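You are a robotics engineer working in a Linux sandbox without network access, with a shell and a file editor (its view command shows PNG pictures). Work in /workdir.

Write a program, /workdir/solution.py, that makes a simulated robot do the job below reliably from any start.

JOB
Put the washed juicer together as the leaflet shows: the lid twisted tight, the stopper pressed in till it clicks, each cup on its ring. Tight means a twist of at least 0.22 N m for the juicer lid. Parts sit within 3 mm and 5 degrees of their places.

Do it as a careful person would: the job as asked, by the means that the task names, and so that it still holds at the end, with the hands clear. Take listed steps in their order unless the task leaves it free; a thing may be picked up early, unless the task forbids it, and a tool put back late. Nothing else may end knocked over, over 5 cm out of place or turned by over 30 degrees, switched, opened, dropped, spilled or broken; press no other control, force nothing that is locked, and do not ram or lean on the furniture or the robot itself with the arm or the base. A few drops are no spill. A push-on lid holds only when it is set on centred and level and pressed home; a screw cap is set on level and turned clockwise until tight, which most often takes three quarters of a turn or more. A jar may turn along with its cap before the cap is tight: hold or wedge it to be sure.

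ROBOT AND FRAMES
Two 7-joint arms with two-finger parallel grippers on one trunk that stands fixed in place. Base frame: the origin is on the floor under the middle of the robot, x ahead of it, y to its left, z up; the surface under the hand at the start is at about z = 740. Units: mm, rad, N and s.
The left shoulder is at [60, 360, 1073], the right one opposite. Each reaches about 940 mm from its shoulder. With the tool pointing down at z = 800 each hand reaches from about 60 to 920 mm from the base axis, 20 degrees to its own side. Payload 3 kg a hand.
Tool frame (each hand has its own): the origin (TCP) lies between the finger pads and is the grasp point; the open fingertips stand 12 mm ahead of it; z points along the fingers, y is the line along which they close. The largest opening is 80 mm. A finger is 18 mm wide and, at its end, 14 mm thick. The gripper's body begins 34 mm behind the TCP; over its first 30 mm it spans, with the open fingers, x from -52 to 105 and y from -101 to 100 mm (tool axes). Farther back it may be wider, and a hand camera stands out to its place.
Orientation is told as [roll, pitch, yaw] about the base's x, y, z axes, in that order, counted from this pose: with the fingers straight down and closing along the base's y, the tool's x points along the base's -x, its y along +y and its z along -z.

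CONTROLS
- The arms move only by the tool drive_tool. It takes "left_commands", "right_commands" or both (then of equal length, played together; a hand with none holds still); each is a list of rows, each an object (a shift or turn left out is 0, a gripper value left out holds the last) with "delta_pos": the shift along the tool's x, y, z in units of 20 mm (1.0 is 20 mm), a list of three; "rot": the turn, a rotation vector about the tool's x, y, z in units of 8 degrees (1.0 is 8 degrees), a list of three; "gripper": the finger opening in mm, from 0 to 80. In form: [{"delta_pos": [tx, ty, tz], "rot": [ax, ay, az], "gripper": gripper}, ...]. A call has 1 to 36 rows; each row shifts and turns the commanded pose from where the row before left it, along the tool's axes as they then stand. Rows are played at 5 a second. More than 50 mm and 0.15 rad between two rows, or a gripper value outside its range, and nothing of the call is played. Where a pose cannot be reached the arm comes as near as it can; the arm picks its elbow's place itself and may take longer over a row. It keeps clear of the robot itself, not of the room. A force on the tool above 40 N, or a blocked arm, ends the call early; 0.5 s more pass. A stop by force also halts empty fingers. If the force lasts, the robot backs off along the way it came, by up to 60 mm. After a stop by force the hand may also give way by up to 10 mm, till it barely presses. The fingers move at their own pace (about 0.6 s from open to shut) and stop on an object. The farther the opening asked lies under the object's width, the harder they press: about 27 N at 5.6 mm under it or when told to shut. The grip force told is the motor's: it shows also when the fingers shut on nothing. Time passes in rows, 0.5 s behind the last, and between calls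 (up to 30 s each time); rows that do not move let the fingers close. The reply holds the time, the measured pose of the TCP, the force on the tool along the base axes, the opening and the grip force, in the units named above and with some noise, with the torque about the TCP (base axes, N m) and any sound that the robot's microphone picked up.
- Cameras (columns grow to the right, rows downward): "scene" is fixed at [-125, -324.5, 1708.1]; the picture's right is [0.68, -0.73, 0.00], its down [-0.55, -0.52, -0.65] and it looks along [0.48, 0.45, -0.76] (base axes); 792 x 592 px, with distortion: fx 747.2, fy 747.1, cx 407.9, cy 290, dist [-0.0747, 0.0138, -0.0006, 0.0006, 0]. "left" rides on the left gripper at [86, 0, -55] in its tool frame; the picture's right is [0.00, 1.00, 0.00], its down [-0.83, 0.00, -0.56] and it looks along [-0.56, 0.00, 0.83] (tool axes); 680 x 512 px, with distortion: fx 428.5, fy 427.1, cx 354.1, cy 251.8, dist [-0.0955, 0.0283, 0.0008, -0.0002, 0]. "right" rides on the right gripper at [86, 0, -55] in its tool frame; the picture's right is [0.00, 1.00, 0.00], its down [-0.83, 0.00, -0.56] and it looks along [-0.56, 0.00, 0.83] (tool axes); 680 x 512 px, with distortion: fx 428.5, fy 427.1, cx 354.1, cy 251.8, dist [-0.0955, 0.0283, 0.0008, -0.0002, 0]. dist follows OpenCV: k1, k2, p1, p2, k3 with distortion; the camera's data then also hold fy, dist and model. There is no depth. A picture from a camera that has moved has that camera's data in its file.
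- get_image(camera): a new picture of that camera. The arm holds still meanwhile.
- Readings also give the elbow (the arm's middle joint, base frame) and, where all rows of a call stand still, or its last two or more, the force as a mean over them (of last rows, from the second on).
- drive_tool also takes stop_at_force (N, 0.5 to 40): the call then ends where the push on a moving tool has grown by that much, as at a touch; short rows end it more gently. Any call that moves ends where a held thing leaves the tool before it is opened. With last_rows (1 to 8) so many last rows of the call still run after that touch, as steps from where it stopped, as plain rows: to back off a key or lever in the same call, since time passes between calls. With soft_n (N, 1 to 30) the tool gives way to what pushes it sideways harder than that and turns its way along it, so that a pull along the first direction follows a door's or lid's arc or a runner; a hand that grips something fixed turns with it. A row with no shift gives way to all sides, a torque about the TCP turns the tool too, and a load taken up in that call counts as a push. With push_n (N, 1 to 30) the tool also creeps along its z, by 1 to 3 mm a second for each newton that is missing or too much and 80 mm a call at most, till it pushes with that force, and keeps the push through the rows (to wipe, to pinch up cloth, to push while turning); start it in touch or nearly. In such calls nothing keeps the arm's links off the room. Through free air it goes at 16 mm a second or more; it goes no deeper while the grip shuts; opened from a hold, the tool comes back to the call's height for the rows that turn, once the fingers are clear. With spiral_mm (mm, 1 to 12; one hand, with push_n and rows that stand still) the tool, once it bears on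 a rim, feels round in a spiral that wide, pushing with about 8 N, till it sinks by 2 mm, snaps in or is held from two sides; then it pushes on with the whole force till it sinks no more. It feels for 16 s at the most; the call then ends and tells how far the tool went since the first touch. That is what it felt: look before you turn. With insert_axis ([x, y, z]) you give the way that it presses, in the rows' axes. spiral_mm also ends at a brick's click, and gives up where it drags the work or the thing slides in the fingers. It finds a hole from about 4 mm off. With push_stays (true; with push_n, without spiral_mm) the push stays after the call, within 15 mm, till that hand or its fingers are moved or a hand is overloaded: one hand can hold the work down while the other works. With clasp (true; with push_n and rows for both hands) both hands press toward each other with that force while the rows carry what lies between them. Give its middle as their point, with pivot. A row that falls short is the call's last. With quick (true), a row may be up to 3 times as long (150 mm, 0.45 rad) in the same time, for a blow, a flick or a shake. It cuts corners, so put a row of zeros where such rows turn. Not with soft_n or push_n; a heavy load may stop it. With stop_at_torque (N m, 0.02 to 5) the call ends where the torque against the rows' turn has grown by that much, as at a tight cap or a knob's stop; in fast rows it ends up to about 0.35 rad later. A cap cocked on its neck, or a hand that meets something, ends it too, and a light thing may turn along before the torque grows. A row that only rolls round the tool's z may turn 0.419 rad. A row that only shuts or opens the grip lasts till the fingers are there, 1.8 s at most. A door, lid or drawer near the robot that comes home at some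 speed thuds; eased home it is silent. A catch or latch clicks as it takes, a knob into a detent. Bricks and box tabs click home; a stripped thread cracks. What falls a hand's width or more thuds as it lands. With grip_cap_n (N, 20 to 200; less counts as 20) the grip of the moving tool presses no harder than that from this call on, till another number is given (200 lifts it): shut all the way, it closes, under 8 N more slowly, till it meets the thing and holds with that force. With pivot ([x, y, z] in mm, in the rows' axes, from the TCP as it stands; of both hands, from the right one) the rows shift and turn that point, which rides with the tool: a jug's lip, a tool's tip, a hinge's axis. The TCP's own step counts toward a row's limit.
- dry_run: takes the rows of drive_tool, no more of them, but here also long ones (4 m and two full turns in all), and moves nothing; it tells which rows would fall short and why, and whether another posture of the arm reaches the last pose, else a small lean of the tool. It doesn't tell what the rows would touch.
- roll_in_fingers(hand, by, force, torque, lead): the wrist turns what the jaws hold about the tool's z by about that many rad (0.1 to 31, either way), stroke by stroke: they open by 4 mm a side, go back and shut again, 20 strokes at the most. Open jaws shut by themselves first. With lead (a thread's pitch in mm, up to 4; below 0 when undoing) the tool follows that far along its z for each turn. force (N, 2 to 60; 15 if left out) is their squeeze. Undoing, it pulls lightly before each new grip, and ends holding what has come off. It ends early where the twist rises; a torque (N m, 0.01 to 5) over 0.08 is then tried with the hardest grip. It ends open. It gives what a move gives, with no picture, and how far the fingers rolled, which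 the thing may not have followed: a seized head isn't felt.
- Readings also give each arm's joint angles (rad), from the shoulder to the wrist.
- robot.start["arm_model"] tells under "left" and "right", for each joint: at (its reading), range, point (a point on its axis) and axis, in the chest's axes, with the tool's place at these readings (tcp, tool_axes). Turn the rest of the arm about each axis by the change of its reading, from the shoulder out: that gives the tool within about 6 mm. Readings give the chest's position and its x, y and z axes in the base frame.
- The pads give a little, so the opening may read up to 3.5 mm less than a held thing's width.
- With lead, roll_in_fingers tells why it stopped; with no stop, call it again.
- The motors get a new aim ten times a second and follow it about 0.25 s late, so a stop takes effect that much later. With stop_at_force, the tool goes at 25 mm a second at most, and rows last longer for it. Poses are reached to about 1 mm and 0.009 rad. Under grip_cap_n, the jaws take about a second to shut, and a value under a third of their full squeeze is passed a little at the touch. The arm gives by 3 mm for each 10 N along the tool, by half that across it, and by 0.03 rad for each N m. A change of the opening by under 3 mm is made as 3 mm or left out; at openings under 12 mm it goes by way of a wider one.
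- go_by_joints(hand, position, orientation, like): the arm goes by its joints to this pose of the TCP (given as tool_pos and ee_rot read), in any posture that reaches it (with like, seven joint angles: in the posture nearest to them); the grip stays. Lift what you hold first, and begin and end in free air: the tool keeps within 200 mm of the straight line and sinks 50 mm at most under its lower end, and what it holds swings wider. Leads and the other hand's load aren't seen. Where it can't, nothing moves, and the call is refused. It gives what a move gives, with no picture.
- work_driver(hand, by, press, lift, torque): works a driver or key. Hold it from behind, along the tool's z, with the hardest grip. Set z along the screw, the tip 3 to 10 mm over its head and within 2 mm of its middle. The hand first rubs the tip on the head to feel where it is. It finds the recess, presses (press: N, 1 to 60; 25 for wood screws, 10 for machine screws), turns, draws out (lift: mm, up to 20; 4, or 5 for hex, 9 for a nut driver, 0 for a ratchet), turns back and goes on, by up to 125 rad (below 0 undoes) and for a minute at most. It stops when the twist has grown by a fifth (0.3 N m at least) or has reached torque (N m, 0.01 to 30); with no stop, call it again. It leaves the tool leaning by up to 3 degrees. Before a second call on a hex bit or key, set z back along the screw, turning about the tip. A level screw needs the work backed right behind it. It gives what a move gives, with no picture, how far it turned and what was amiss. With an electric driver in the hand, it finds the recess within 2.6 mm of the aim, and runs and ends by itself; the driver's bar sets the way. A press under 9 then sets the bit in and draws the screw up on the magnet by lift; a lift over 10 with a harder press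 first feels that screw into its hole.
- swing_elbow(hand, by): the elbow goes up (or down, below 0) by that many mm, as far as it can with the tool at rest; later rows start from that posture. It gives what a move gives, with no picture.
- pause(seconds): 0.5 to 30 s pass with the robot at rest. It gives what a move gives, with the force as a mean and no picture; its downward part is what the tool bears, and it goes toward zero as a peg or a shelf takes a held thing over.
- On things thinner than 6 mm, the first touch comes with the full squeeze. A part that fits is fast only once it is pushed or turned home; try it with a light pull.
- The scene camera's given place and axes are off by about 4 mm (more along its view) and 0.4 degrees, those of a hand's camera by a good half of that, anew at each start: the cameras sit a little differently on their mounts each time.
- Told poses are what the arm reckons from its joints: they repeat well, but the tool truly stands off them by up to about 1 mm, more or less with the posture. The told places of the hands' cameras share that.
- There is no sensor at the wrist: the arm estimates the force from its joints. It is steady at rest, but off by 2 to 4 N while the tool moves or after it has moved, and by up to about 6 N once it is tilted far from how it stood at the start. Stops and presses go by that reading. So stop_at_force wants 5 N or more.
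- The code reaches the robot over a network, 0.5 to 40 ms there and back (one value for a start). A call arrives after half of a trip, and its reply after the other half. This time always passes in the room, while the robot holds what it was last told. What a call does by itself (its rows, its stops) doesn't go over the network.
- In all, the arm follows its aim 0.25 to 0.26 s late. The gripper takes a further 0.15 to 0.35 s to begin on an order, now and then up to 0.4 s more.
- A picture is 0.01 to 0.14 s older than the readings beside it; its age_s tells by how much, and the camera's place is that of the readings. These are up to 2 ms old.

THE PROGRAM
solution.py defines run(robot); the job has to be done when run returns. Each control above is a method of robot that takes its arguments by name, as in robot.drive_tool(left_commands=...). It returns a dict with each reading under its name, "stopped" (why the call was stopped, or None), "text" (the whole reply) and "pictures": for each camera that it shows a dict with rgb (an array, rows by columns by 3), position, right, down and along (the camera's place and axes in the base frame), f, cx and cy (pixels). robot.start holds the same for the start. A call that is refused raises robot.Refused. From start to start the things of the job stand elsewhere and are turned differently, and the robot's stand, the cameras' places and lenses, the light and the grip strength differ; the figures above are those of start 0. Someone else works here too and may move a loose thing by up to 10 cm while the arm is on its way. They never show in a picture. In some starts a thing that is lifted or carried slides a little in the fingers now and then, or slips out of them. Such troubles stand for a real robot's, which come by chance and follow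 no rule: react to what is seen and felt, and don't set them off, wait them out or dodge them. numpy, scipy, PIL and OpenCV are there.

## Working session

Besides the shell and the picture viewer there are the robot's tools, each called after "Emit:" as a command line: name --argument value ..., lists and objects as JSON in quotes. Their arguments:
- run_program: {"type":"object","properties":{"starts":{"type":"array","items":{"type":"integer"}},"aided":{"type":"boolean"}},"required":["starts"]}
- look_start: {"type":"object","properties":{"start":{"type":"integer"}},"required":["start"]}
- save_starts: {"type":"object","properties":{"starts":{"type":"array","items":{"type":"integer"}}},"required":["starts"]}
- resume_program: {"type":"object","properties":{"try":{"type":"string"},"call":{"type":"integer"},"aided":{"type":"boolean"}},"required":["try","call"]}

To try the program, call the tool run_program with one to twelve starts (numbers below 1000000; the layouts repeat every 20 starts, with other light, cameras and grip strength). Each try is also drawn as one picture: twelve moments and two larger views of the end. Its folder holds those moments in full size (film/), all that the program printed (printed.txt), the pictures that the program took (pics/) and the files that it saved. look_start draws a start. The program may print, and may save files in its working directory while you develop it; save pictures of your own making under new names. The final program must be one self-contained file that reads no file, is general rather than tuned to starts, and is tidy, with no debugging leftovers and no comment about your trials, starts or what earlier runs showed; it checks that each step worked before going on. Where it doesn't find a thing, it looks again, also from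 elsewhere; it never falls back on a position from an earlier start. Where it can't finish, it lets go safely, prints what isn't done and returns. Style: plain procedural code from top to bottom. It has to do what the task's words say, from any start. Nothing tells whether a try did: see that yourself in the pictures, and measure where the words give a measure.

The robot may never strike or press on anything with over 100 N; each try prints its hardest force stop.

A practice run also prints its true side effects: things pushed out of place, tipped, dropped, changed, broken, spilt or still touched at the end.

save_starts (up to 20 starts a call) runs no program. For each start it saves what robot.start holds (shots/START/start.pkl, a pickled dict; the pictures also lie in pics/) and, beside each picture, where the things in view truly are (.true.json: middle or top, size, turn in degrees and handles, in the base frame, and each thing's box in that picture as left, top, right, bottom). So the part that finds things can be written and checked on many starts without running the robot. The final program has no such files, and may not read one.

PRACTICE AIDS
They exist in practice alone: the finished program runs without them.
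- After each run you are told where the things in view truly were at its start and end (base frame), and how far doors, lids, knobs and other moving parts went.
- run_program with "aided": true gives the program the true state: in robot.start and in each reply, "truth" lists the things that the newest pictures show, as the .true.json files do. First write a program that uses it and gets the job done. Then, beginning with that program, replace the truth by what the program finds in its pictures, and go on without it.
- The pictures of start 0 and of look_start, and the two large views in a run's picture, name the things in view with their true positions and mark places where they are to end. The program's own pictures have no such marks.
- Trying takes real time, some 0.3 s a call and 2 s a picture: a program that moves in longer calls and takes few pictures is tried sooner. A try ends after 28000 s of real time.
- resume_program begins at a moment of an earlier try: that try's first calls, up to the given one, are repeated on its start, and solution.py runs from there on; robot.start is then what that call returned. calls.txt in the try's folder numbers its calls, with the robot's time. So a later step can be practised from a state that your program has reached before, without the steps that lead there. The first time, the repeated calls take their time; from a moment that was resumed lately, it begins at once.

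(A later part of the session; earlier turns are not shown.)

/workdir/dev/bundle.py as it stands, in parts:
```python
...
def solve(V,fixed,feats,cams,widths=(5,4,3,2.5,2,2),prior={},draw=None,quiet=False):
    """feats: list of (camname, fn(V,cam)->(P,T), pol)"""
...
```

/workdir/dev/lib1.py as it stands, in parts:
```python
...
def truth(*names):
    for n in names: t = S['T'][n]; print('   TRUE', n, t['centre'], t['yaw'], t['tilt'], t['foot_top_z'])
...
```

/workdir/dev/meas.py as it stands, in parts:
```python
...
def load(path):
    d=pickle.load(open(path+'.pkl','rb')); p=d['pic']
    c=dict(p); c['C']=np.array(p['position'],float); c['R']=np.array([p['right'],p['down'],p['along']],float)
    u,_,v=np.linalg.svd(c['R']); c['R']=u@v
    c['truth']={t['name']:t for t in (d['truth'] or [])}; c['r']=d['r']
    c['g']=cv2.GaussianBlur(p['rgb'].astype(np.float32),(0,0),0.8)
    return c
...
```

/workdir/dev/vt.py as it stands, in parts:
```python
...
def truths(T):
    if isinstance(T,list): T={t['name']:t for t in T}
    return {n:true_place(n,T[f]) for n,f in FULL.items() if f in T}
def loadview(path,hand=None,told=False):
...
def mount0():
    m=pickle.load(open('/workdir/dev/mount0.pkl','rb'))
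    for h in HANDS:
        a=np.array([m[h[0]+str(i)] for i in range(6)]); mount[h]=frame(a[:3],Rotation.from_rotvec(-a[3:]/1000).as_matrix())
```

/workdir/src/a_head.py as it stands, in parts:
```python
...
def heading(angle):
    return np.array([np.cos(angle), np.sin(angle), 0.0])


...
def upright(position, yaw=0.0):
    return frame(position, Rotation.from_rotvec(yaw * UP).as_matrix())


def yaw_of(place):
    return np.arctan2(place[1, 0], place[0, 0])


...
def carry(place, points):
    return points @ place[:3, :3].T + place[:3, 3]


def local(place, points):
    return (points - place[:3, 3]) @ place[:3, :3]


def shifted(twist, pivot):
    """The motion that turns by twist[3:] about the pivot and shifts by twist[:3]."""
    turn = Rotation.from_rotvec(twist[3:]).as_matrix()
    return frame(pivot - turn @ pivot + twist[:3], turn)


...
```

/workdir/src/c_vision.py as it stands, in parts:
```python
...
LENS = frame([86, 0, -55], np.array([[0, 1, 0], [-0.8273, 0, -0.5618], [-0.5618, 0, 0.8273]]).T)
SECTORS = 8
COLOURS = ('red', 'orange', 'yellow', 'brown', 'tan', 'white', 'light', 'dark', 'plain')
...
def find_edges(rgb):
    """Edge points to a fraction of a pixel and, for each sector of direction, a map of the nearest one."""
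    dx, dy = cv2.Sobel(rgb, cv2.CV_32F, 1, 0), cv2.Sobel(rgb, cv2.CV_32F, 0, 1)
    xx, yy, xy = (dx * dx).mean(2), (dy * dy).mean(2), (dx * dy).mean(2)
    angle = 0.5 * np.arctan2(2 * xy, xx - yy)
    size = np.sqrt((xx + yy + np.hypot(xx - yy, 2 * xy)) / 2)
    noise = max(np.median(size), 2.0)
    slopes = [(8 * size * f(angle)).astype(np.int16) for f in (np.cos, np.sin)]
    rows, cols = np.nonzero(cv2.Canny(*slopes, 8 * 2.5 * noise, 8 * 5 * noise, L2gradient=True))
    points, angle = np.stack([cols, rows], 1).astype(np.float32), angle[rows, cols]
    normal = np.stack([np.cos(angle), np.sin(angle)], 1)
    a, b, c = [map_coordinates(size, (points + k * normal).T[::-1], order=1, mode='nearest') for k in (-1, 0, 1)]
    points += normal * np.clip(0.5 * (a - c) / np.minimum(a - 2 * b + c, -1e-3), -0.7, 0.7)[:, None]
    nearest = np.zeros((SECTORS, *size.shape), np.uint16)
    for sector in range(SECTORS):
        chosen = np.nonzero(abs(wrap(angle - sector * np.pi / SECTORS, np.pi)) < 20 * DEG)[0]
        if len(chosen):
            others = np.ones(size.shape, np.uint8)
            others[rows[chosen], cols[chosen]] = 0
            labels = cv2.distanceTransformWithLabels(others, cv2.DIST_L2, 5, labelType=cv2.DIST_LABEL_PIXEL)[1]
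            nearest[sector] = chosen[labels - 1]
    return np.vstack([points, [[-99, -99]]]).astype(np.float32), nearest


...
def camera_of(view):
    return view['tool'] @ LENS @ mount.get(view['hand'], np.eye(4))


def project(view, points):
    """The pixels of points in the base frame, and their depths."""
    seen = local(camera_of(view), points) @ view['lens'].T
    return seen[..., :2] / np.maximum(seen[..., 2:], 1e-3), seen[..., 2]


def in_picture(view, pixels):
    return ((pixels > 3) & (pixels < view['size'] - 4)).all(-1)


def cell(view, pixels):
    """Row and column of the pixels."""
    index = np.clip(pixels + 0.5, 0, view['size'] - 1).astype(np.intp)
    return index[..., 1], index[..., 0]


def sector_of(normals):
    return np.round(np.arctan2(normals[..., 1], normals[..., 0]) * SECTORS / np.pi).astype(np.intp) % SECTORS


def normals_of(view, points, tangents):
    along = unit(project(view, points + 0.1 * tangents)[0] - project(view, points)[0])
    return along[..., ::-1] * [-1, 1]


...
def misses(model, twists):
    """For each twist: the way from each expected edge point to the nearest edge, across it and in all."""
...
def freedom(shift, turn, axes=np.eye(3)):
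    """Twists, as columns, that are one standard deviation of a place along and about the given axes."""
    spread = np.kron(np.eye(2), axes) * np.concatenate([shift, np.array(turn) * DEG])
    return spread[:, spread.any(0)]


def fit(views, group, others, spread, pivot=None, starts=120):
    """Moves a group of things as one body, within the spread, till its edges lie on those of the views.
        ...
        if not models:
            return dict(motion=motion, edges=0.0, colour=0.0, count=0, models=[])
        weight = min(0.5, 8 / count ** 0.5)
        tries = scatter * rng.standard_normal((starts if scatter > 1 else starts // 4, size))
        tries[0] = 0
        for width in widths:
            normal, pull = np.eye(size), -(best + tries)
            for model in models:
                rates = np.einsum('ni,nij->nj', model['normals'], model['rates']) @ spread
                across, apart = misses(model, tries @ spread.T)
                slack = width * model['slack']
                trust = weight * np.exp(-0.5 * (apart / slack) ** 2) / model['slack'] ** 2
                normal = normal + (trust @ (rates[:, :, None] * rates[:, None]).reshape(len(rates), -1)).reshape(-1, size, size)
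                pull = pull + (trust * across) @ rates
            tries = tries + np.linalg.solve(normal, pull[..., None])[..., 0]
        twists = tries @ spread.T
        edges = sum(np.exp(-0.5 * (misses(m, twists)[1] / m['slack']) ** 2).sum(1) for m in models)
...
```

View /workdir/pics/a.png

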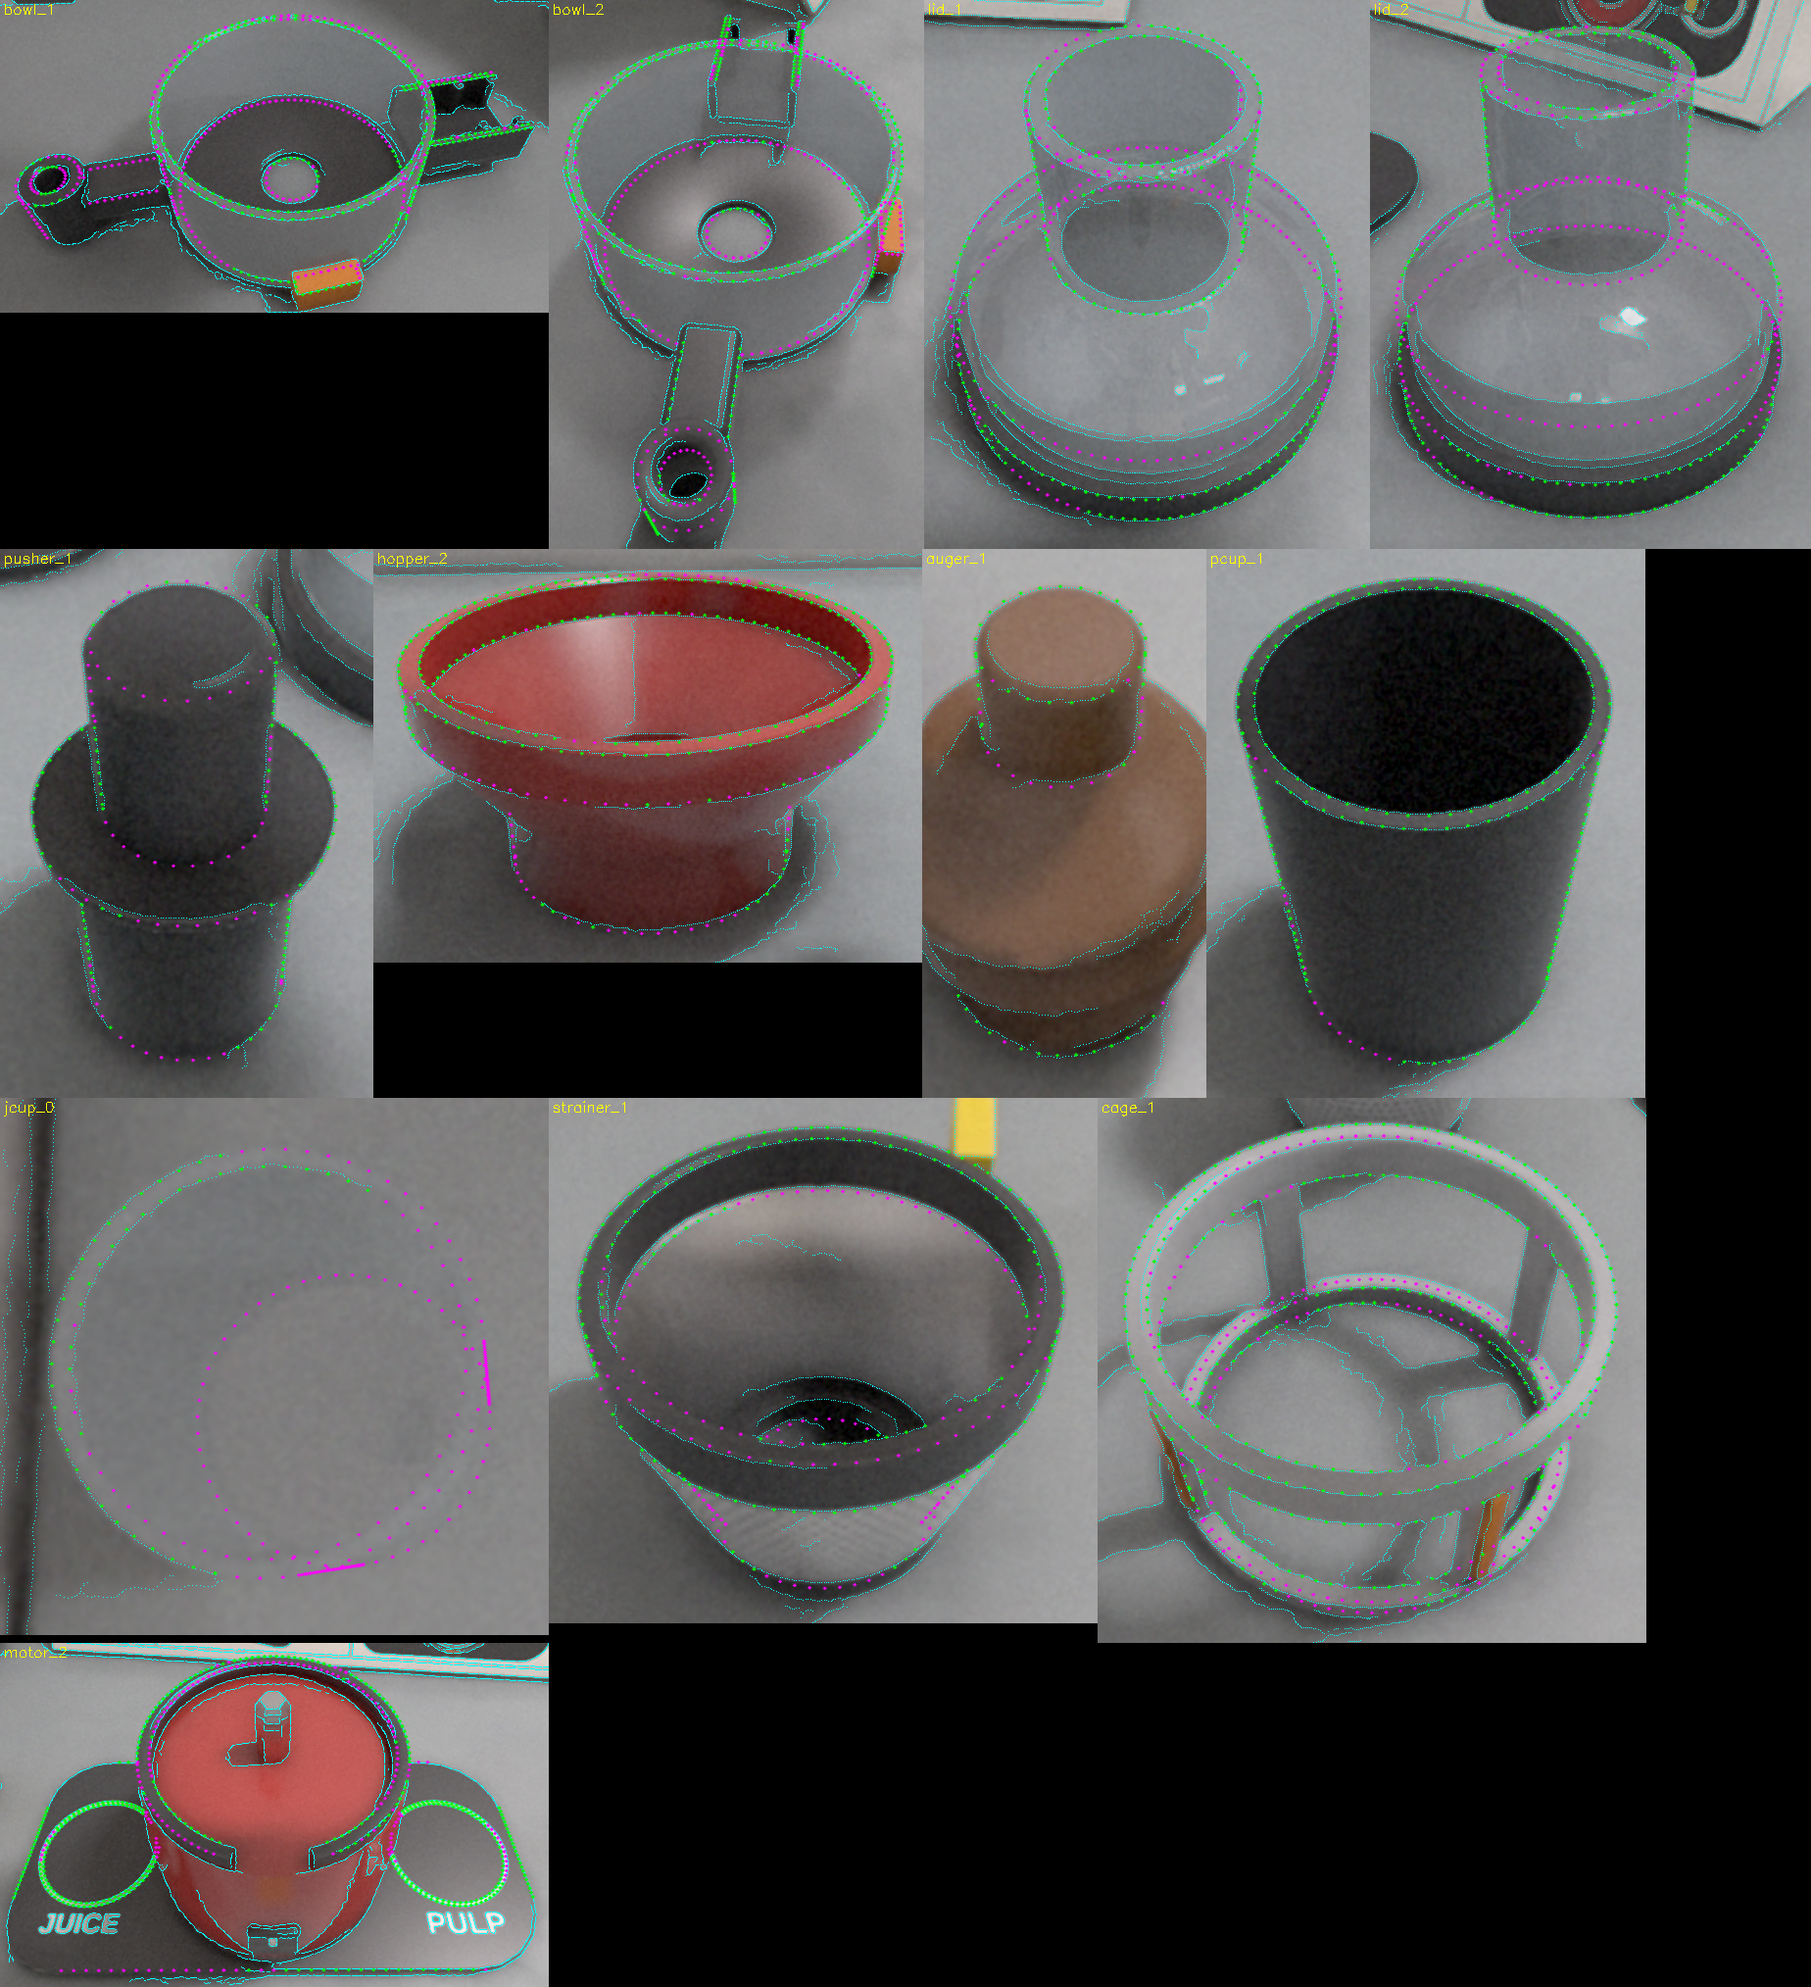

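```bash
cd /workdir/src && sed -i 's/8 \* 2.5 \* noise, 8 \* 5 \* noise/8 * 1.7 * noise, 8 * 3.3 * noise/' c_vision.py && cat > d_search.py <<'E'
# ---------------------------------------------------------------- finding things

GRID = 2.0


def scene(*without):
    """All known things but the named ones, as a list of (name, place)."""
    return [(name, place) for name, place in where.items() if name not in without]


def on_table(name, shift=3.0, turn=3.0):
    return freedom([shift, shift, 0.5], [0, 0, turn if SHAPES[name]['period'] else 0])


def open_pixels(view, blockers):
    """A map of the pixels that are not covered by the fingers or the given things."""
    covered = np.zeros(view['size'][::-1], np.uint8)
    for name, place in blockers + view['fingers']:
        skin = SHAPES[name]['skin']
        pixels, depth = project(view, carry(place, skin[skin[:, 2] > 8] if name == 'motor' else skin))
        if (depth > 20).any():
            cv2.fillConvexPoly(covered, cv2.convexHull(pixels[depth > 20].astype(np.int32)), 1)
    return covered == 0


def layer(views, masks, xs, ys, z, slack):
    """How well the views together show, over a level plane, an edge of each direction and each colour."""
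    grid = np.stack([*np.meshgrid(xs, ys, indexing='ij'), np.full((len(xs), len(ys)), z)], -1).reshape(-1, 3)
    total, count = np.zeros((SECTORS + len(COLOURS), len(grid)), np.float32), np.full(len(grid), 0.3, np.float32)
    for view, mask in zip(views, masks):
        pixels, depth = project(view, grid)
        seen = np.nonzero(in_picture(view, pixels) & mask[cell(view, pixels)])[0]
        pixels, reach = pixels[seen].astype(np.float32), slack * view['lens'][0, 0] / depth[seen]
        index = cell(view, pixels)
        steps = [project(view, grid[seen] + axis)[0] - pixels for axis in np.eye(3)[:2]]
        for sector in range(SECTORS):
            along = steps[0] * np.cos(sector * np.pi / SECTORS) + steps[1] * np.sin(sector * np.pi / SECTORS)
            way = view['points'][view['nearest'][(sector_of(along[:, ::-1] * [-1, 1]), *index)]] - pixels
            total[sector, seen] += np.exp(-0.5 * np.minimum((way ** 2).sum(1) / reach ** 2, 50))
        total[SECTORS:, seen] += view['colours'][:, index[0], index[1]]
        count[seen] += 1
    return (total / count).reshape(-1, len(xs), len(ys))


def guesses(views, name, low, high, blockers, slack=1.5, number=5):
    """The likeliest places of a thing that stands on the table between the corners low and high."""
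    model, margin = SHAPES[name], int(SHAPES[name]['radius'] / GRID) + 16
    xs, ys = [np.arange(low[i] - margin * GRID, high[i] + margin * GRID, GRID) for i in (0, 1)]
    masks = [open_pixels(view, blockers) for view in views]
    marks = model['marks'][::len(model['marks']) // 90 + 1]
    paint = [(SECTORS + COLOURS.index(colour), spots[::len(spots) // 15 + 1]) for colour, spots in model['paint']]
    heights = {*marks[:, 2], *(z for _, spots in paint for z in spots[:, 2])}
    layers = {z: layer(views, masks, xs, ys, TABLE + z, slack) for z in heights}

    def mean(kinds, points):
        cells = np.round(points[:, :2] / GRID).astype(int) + margin
        return sum(layers[z][kind, i:i + len(xs) - 2 * margin, j:j + len(ys) - 2 * margin]
                   for kind, (i, j), z in zip(kinds, cells, points[:, 2])) / len(points)

    yaws = np.arange(0, model['period'] or 1e-3, min(2.5 * slack / model['radius'], 0.2))
    score, best_yaw = 0.0, 0.0
    for yaw in yaws:
        turn = upright([0, 0, 0], yaw)
        kinds = sector_of(carry(turn, marks[:, 3:]))
        value = mean(kinds, carry(turn, marks[:, :3]))
        for kind, spots in paint:
            value = value * (0.25 + mean([kind] * len(spots), carry(turn, spots)))
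        score, best_yaw = np.maximum(score, value), np.where(value > score, yaw, best_yaw)
    grid = np.stack(np.meshgrid(xs[margin:-margin], ys[margin:-margin], [TABLE], indexing='ij'), -1)[:, :, 0]
    for other, place in scene(name):
        if place[2, 3] < TABLE + 3:
            score[gap(other, local(place, grid + 3 * UP)) < 3] = 0
            score[np.linalg.norm(grid - place[:3, 3], axis=-1) < 25] = 0
    found = []
    for _ in range(number):
        k = np.unravel_index(score.argmax(), score.shape)
        found.append(upright(grid[k], best_yaw[k]))
        score[np.linalg.norm(grid - grid[k], axis=-1) < 8] = 0
    return found


def merit(result):
    return result['edges'] * (0.3 + 0.7 * result['colour']) * result['count'] / (result['count'] + 10)


def search(views, name, low, high, slack=1.5):
    """The best place for a thing on the table, and how well the views bear it out."""
    blockers = [thing for thing in scene(name) if thing[0] in ('motor', 'leaflet')]
    best = (0.0, None)
    for place in guesses(views, name, low, high, blockers, slack):
        near = [view for view in views if in_picture(view, project(view, carry(place, SHAPES[name]['skin']))[0]).any()]
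        result = fit(near, [(name, place)], scene(name), on_table(name, 2 * slack, 2.0), starts=40)
        if merit(result) > best[0]:
            best = (merit(result), result['motion'] @ place)
    return best


def calibrate(views, names):
    """Adjusts the mounts of the cameras and the places of the things till all views agree."""
    size = 12 + 3 * len(names)
    normal = np.diag(np.concatenate([np.tile([2.0] * 3 + [0.005] * 3, 2), np.tile([5, 5, 0.1], len(names))]) ** -2.0)
    pull = np.zeros(size)
    for h, hand in enumerate(HANDS):
        so_far = mount.get(hand, np.eye(4))
        pull[6 * h:6 * h + 6] = -np.diag(normal)[:6] * np.append(so_far[:3, 3], Rotation.from_matrix(so_far[:3, :3]).as_rotvec())
    sightings = []
    for view in views:
        camera, h = camera_of(view), HANDS.index(view['hand'])
        for n, name in enumerate(names):
            place = where[name]
            result = fit([view], [(name, place)], scene(name), freedom([2.5, 2.5, 1.5], [0, 0, bool(SHAPES[name]['period'])]), starts=40)
            if result['edges'] < 0.4 or result['count'] < 0.3 * len(SHAPES[name]['marks']):
                continue
            model = result['models'][0]
            apart = misses(model, result['twist'][None])[1][0]
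            rates = np.einsum('ni,nij->nj', model['normals'], model['rates'])
            known = (rates.T * np.exp(-0.5 * (apart / model['slack']) ** 2) / model['slack'] ** 2) @ rates * 0.3
            parts = [0, 1, 2, 5]
            spread = np.linalg.inv(known[np.ix_(parts, parts)] + np.diag([1e-3, 1e-3, 1e-3, 1.0]))
            weight = np.linalg.inv(spread + np.diag([0.3, 0.3, 0.5, 0.003]) ** 2)
            effect = np.zeros((6, size))
            effect[:3, 6 * h:6 * h + 3] = effect[3:, 6 * h + 3:6 * h + 6] = -camera[:3, :3]
            effect[:3, 6 * h + 3:6 * h + 6] = -np.cross(camera[:3, :3].T, place[:3, 3] - camera[:3, 3]).T
            effect[[0, 1, 5], 12 + 3 * n + np.arange(3)] = 1
            seen = np.append((result['motion'] @ place - place)[:3, 3], yaw_of(result['motion']))
            sightings.append((effect[parts], weight, seen))
    step = np.zeros(size)
    for tolerance in (1e4, 30, 10, 10):
        trust = [1 / (1 + (seen - a @ step) @ w @ (seen - a @ step) / tolerance) for a, w, seen in sightings]
        step = np.linalg.solve(normal + sum(t * a.T @ w @ a for t, (a, w, _) in zip(trust, sightings)),
                               pull + sum(t * a.T @ w @ seen for t, (a, w, seen) in zip(trust, sightings)))
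    for h, hand in enumerate(HANDS):
        mount[hand] = mount.get(hand, np.eye(4)) @ shifted(step[6 * h:6 * h + 6], np.zeros(3))
    for name, (x, y, yaw) in zip(names, step[12:].reshape(-1, 3)):
        where[name] = upright([*where[name][:2, 3] + [x, y], TABLE], yaw_of(where[name]) + yaw)
    return np.array([seen - a @ step for a, w, seen in sightings])


E
cd ../dev; cat > t2.py <<'E'
from vt import *
for s in (20,21,25,31):
  for told in (False,True):
    state.clear(); mount.clear(); where.clear()
    V=[loadview(f[:-4],'left' if f[-6]=='l' else 'right',told) for f in sorted(glob.glob('/workdir/data/%d/[sc][lr]?.pkl'%s))[::-1]]
    T=truths(pickle.load(open('/workdir/data/%d/truth.pkl'%s,'rb'))); where.update({k:v.copy() for k,v in T.items()})
    t=time.time()
    names=[n for n in T if n!='leaflet']
    for k in range(2): res=calibrate(V,names)
    e=np.array([(where[n]-T[n])[:2,3] for n in names])
    print(s,told,len(res),'res med',np.median(abs(res),0).round(2)[:3],'err mean',e.mean(0).round(2),'sd',e.std(0).round(2),[np.append(mount[h][:3,3],1000*Rotation.from_matrix(mount[h][:3,:3]).as_rotvec()).round(1).tolist() for h in HANDS],'%.0fs'%(time.time()-t))
    if not told:
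        d=np.array([np.append((np.linalg.inv(v['tool']@LENS)@v['told'])[:3,3],1000*Rotation.from_matrix((np.linalg.inv(v['tool']@LENS)@v['told'])[:3,:3]).as_rotvec()) for v in V])
        if s==20: print([v['name'] for v in V]); print(d.round(1))
E
python t2.py
```

```text
20 False 73 res med [0.31 0.4  0.58] err mean [ 0.24 -0.2 ] sd [0.44 0.73] [[1.6, -0.4, -1.8, -4.3, 2.7, -1.5], [-0.2, 1.6, 4.7, 2.0, 0.7, -0.3]] 5s
['sr5', 'sr4', 'sr3', 'sr2', 'sr1', 'sr0', 'sl5', 'sl4', 'sl3', 'sl2', 'sl1', 'sl0', 'cr1', 'cr0', 'cl1', 'cl0']
[[-0.9 -0.4  0.   0.4 -1.4  2.4]
 [-1.2 -0.2  0.7 -0.7 -0.2 -0. ]
 [-0.9 -0.4  0.4  0.6  0.4  0.6]
 [-1.4  0.5  0.8 -1.2  0.8  1.2]
 [-1.3  0.2  0.2  1.1  1.3  1.5]
 [-1.  -0.1  0.2  0.7 -0.5  1.3]
 [-0.  -1.5  0.8 -0.7 -1.4  1.9]
 [-0.4 -1.   1.3 -0.3  0.3  0.5]
 [-0.4 -1.   1.3  0.4 -0.6  1.1]
 [-0.6 -1.1  1.3  0.8  0.2  1.9]
 [-0.4 -1.   1.1  0.3 -0.3  0.7]
 [-0.5 -1.6  0.3 -0.8 -0.6  1.2]
 [ 0.4 -1.3  0.1 -0.6 -0.9  2. ]
 [-0.8  0.5  0.7  0.4  0.1  1.7]
 [-1.1  0.4  1.6  0.2 -1.5  0.4]
 [ 0.8 -0.9  0.9  0.9  0.1  2.1]]
20 True 73 res med [0.32 0.35 0.64] err mean [-0.39 -0.77] sd [0.37 0.77] [[1.3, 0.1, -3.0, -4.6, 3.4, -3.4], [0.3, 1.9, 3.8, 3.2, 0.4, -1.6]] 5s
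21 False 81 res med [0.36 0.31 0.57] err mean [ 0.3  -0.38] sd [0.2  0.49] [[0.5, -0.2, -2.1, 2.3, -3.6, -2.0], [2.6, 0.2, -2.8, 1.3, 4.9, -0.7]] 6s
21 True 81 res med [0.34 0.35 0.61] err mean [ 1.11 -1.05] sd [0.32 0.39] [[0.5, 0.4, -3.3, 3.9, -2.8, -4.5], [3.2, 0.5, -3.5, 3.7, 3.9, -3.3]] 6s
25 False 100 res med [0.3  0.39 0.72] err mean [-0.05 -0.3 ] sd [0.31 0.38] [[3.0, -0.6, 2.6, -4.6, -4.4, -0.9], [-0.5, 0.8, 1.3, -2.0, -4.0, -1.4]] 6s
25 True 100 res med [0.32 0.35 0.71] err mean [-0.49  0.9 ] sd [0.3  0.27] [[3.2, -0.1, 1.3, -2.7, -5.6, -1.4], [0.1, 1.2, 0.7, -1.3, -5.5, -1.1]] 6s
31 False 96 res med [0.29 0.36 0.66] err mean [-0.4   0.45] sd [0.49 0.55] [[1.3, -0.5, 0.2, -3.1, 0.1, 1.4], [1.7, 0.4, -2.7, 4.3, -8.4, -2.0]] 4s
31 True 96 res med [0.29 0.31 0.67] err mean [0.11 1.6 ] sd [0.4  0.55] [[1.7, -0.1, -1.5, -1.9, -1.0, 1.4], [1.1, 0.7, -2.9, 2.8, -6.7, -1.9]] 3s
```

```bash
cd /workdir/dev; cat > t3.py <<'E'
from vt import *
from scipy.ndimage import maximum_filter
R='/workdir/runs/'
L,Rr='left','right'
SETS={'lid':[('004_start0/lid_%d'%i,Rr) for i in range(3)]+[('007_start0/lid_a',Rr)],
'pusher':[('004_start0/pusher_%d'%i,Rr) for i in range(3)]+[('014_start0/pu_a',Rr)],
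'hopper':[('004_start0/hopper_2',Rr),('014_start0/hop_a',Rr),('013_start0/hop_a',Rr),('014_start0/hop_f',Rr)],
'auger':[('004_start0/auger_%d'%i,L) for i in range(2)]+[('006_start0/aug_a',None)],
'strainer':[('004_start0/strainer_%d'%i,L) for i in range(2)]+[('006_start0/str_a',None)],
'cage':[('004_start0/cage_%d'%i,L) for i in range(2)]+[('006_start0/cage_a',None)],
'bowl':[('004_start0/bowl_%d'%i,L) for i in range(4)],
'spout':[('004_start0/bowl_%d'%i,L) for i in range(4)],
'motor':[('004_start0/motor_%d'%i,L) for i in range(4)],
'seal':[('004_start0/seal_%d'%i,L) for i in range(2)]+[('006_start0/seal_a',None)],
'stopper':[('004_start0/stopper_%d'%i,Rr) for i in range(3)]+[('012_start0/stop_a',Rr)],
'pulp cup':[('004_start0/pcup_%d'%i,Rr) for i in range(2)]+[('014_start0/right_cup_a',Rr),('014_start0/right_cup_b',Rr)],
'juice cup':[('004_start0/jcup_0',L),('013_start0/left_cup_a',L),('013_start0/left_cup_b',L)],
}
def prep(n):
    out=[]
    for f,h in SETS[n]:
        v=loadview(R+f,h,True); T=v['truth']; k='bowl' if n=='spout' else n
        if k not in T: continue
        P=T[k]; oth=[(q,T[q]) for q in T if q!=k]
        r=fit([v],[(k,P)],oth,freedom([2,2,.7],[0,0,2 if SHAPES[k]['period'] else 0]),starts=300)
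        out.append((v,r['motion']@P,oth,r))
    return out
if __name__=='__main__':
  mount0(); ims=[]
  for n in sys.argv[1:] or SETS:
    k='bowl' if n=='spout' else n
    Rm={'motor':66,'bowl':56,'spout':16}.get(n,SHAPES[k]['radius']+4); H=35 if n=='spout' else SHAPES[k]['height']+3
    rs=np.arange(3,Rm,.25); zs=np.arange(-2,H,.25); tot=np.zeros((len(zs),len(rs)))
    S=prep(n)
    for v,P,oth,r in S:
        acc=np.zeros_like(tot)
        for a in np.arange(0,360,6)*DEG:
            pts=carry(P,rs[None,:,None]*heading(a)+zs[:,None,None]*UP+[-90*(n=='spout'),0,0]); tg=P[:3,:3]@heading(a+np.pi/2)
            px,d=project(v,pts); nn=normals_of(v,pts,tg)
            way=v['points'][v['nearest'][(sector_of(nn),*cell(v,px))]]-px
            ap=np.maximum(abs((way*nn).sum(-1)),np.linalg.norm(way,axis=-1)-1)
            acc+=np.exp(-.5*(ap/np.hypot(.6,.2*428/d))**2)*in_picture(v,px)/60
        tot+=acc/len(S)
    pk=np.argwhere((tot==maximum_filter(tot,(9,7)))&(tot>0.45*tot.max())); pk=sorted(pk.tolist(),key=lambda p:-tot[p[0],p[1]])[:12]
    print(n,[ '%.2f'%s[3]['edges'] for s in S],' '.join('(%.1f,%.1f)%.2f'%(rs[j],zs[i],tot[i,j]) for i,j in pk))
E
python t3.py
```

```text
lid ['0.48', '0.51', '0.45', '0.51'] (24.8,94.8)0.65 (20.8,95.0)0.61 (49.8,36.2)0.59 (20.8,50.0)0.56 (47.2,13.8)0.48 (24.8,50.8)0.46 (54.0,14.2)0.42 (46.8,32.8)0.41 (53.8,0.0)0.38 (25.0,91.5)0.36 (21.2,47.5)0.35 (50.5,15.5)0.35
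pusher ['0.67', '0.60', '0.67', '0.54'] (25.0,53.0)0.53 (14.2,86.0)0.46 (11.2,88.8)0.38 (13.5,53.0)0.34 (18.2,-1.0)0.31 (21.0,80.8)0.28 (25.5,48.5)0.28 (24.0,59.5)0.26 (21.5,77.8)0.24 (21.2,1.5)0.24
hopper ['0.70', '0.82', '0.79', '0.83'] (40.5,45.2)0.80 (44.0,45.2)0.78 (20.5,16.0)0.66 (40.5,36.5)0.61 (43.0,34.2)0.43 (44.0,36.5)0.40 (41.2,47.2)0.40
auger ['0.75', '0.67', '0.61'] (11.0,73.8)0.68 (9.5,75.2)0.45 (11.0,76.5)0.38 (12.0,61.2)0.38 (11.8,66.0)0.32 (10.5,58.8)0.31
strainer ['0.73', '0.59', '0.66'] (39.5,63.2)0.78 (36.2,63.2)0.70 (36.0,52.2)0.55 (24.2,8.0)0.53 (40.5,59.8)0.49 (39.2,51.2)0.45 (25.5,-2.0)0.43 (41.5,56.0)0.43 (39.8,48.8)0.42 (35.5,66.2)0.41 (25.0,1.5)0.38 (18.5,7.0)0.38
cage ['0.51', '0.60', '0.58'] (45.5,55.0)0.84 (41.2,6.2)0.73 (45.8,6.2)0.66 (41.2,54.5)0.62 (41.2,44.2)0.60 (47.5,49.0)0.50 (39.8,13.0)0.44 (42.8,-2.0)0.42 (45.2,40.8)0.40 (39.8,50.2)0.40 (47.2,-0.8)0.39 (38.0,57.0)0.38
bowl ['0.67', '0.55', '0.53', '0.53'] (47.0,49.8)0.78 (12.2,2.2)0.64 (13.0,4.0)0.58 (49.5,50.0)0.53 (50.2,3.0)0.52 (49.5,4.2)0.51 (47.0,4.5)0.46 (46.5,52.5)0.46 (10.8,-0.2)0.42 (47.8,46.8)0.40
spout ['0.67', '0.55', '0.53', '0.53'] (5.8,28.8)0.44 (8.8,26.5)0.37 (11.8,28.8)0.37 (5.8,34.8)0.31 (9.5,31.2)0.30 (11.2,24.5)0.27 (13.5,27.2)0.26 (11.2,19.8)0.22 (11.2,34.8)0.21
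motor ['0.73', '0.78', '0.67', '0.81'] (4.5,125.2)0.74 (55.8,102.2)0.70 (4.8,116.8)0.57 (4.8,112.8)0.56 (57.2,97.5)0.50 (51.0,94.2)0.47 (51.8,102.2)0.47 (5.0,105.0)0.47 (52.8,87.0)0.46 (5.0,107.5)0.46 (4.5,121.0)0.46 (5.2,92.8)0.46
seal ['0.68', '0.74', '0.68'] (8.2,12.2)0.90 (17.8,11.8)0.85 (18.5,5.0)0.51 (18.2,8.0)0.48 (9.0,0.0)0.48 (19.0,2.5)0.44
stopper ['0.96', '0.75', '0.60', '0.68'] (11.0,24.0)0.87 (11.2,14.0)0.50
pulp cup ['0.81', '0.84', '0.84', '0.78'] (26.8,76.0)0.92 (29.8,76.0)0.88
juice cup ['0.38', '0.75', '0.71'] (27.0,75.8)0.74 (29.5,76.8)0.71 (23.8,4.8)0.66 (26.8,3.0)0.54 (26.2,-2.0)0.43 (24.2,9.8)0.41
```

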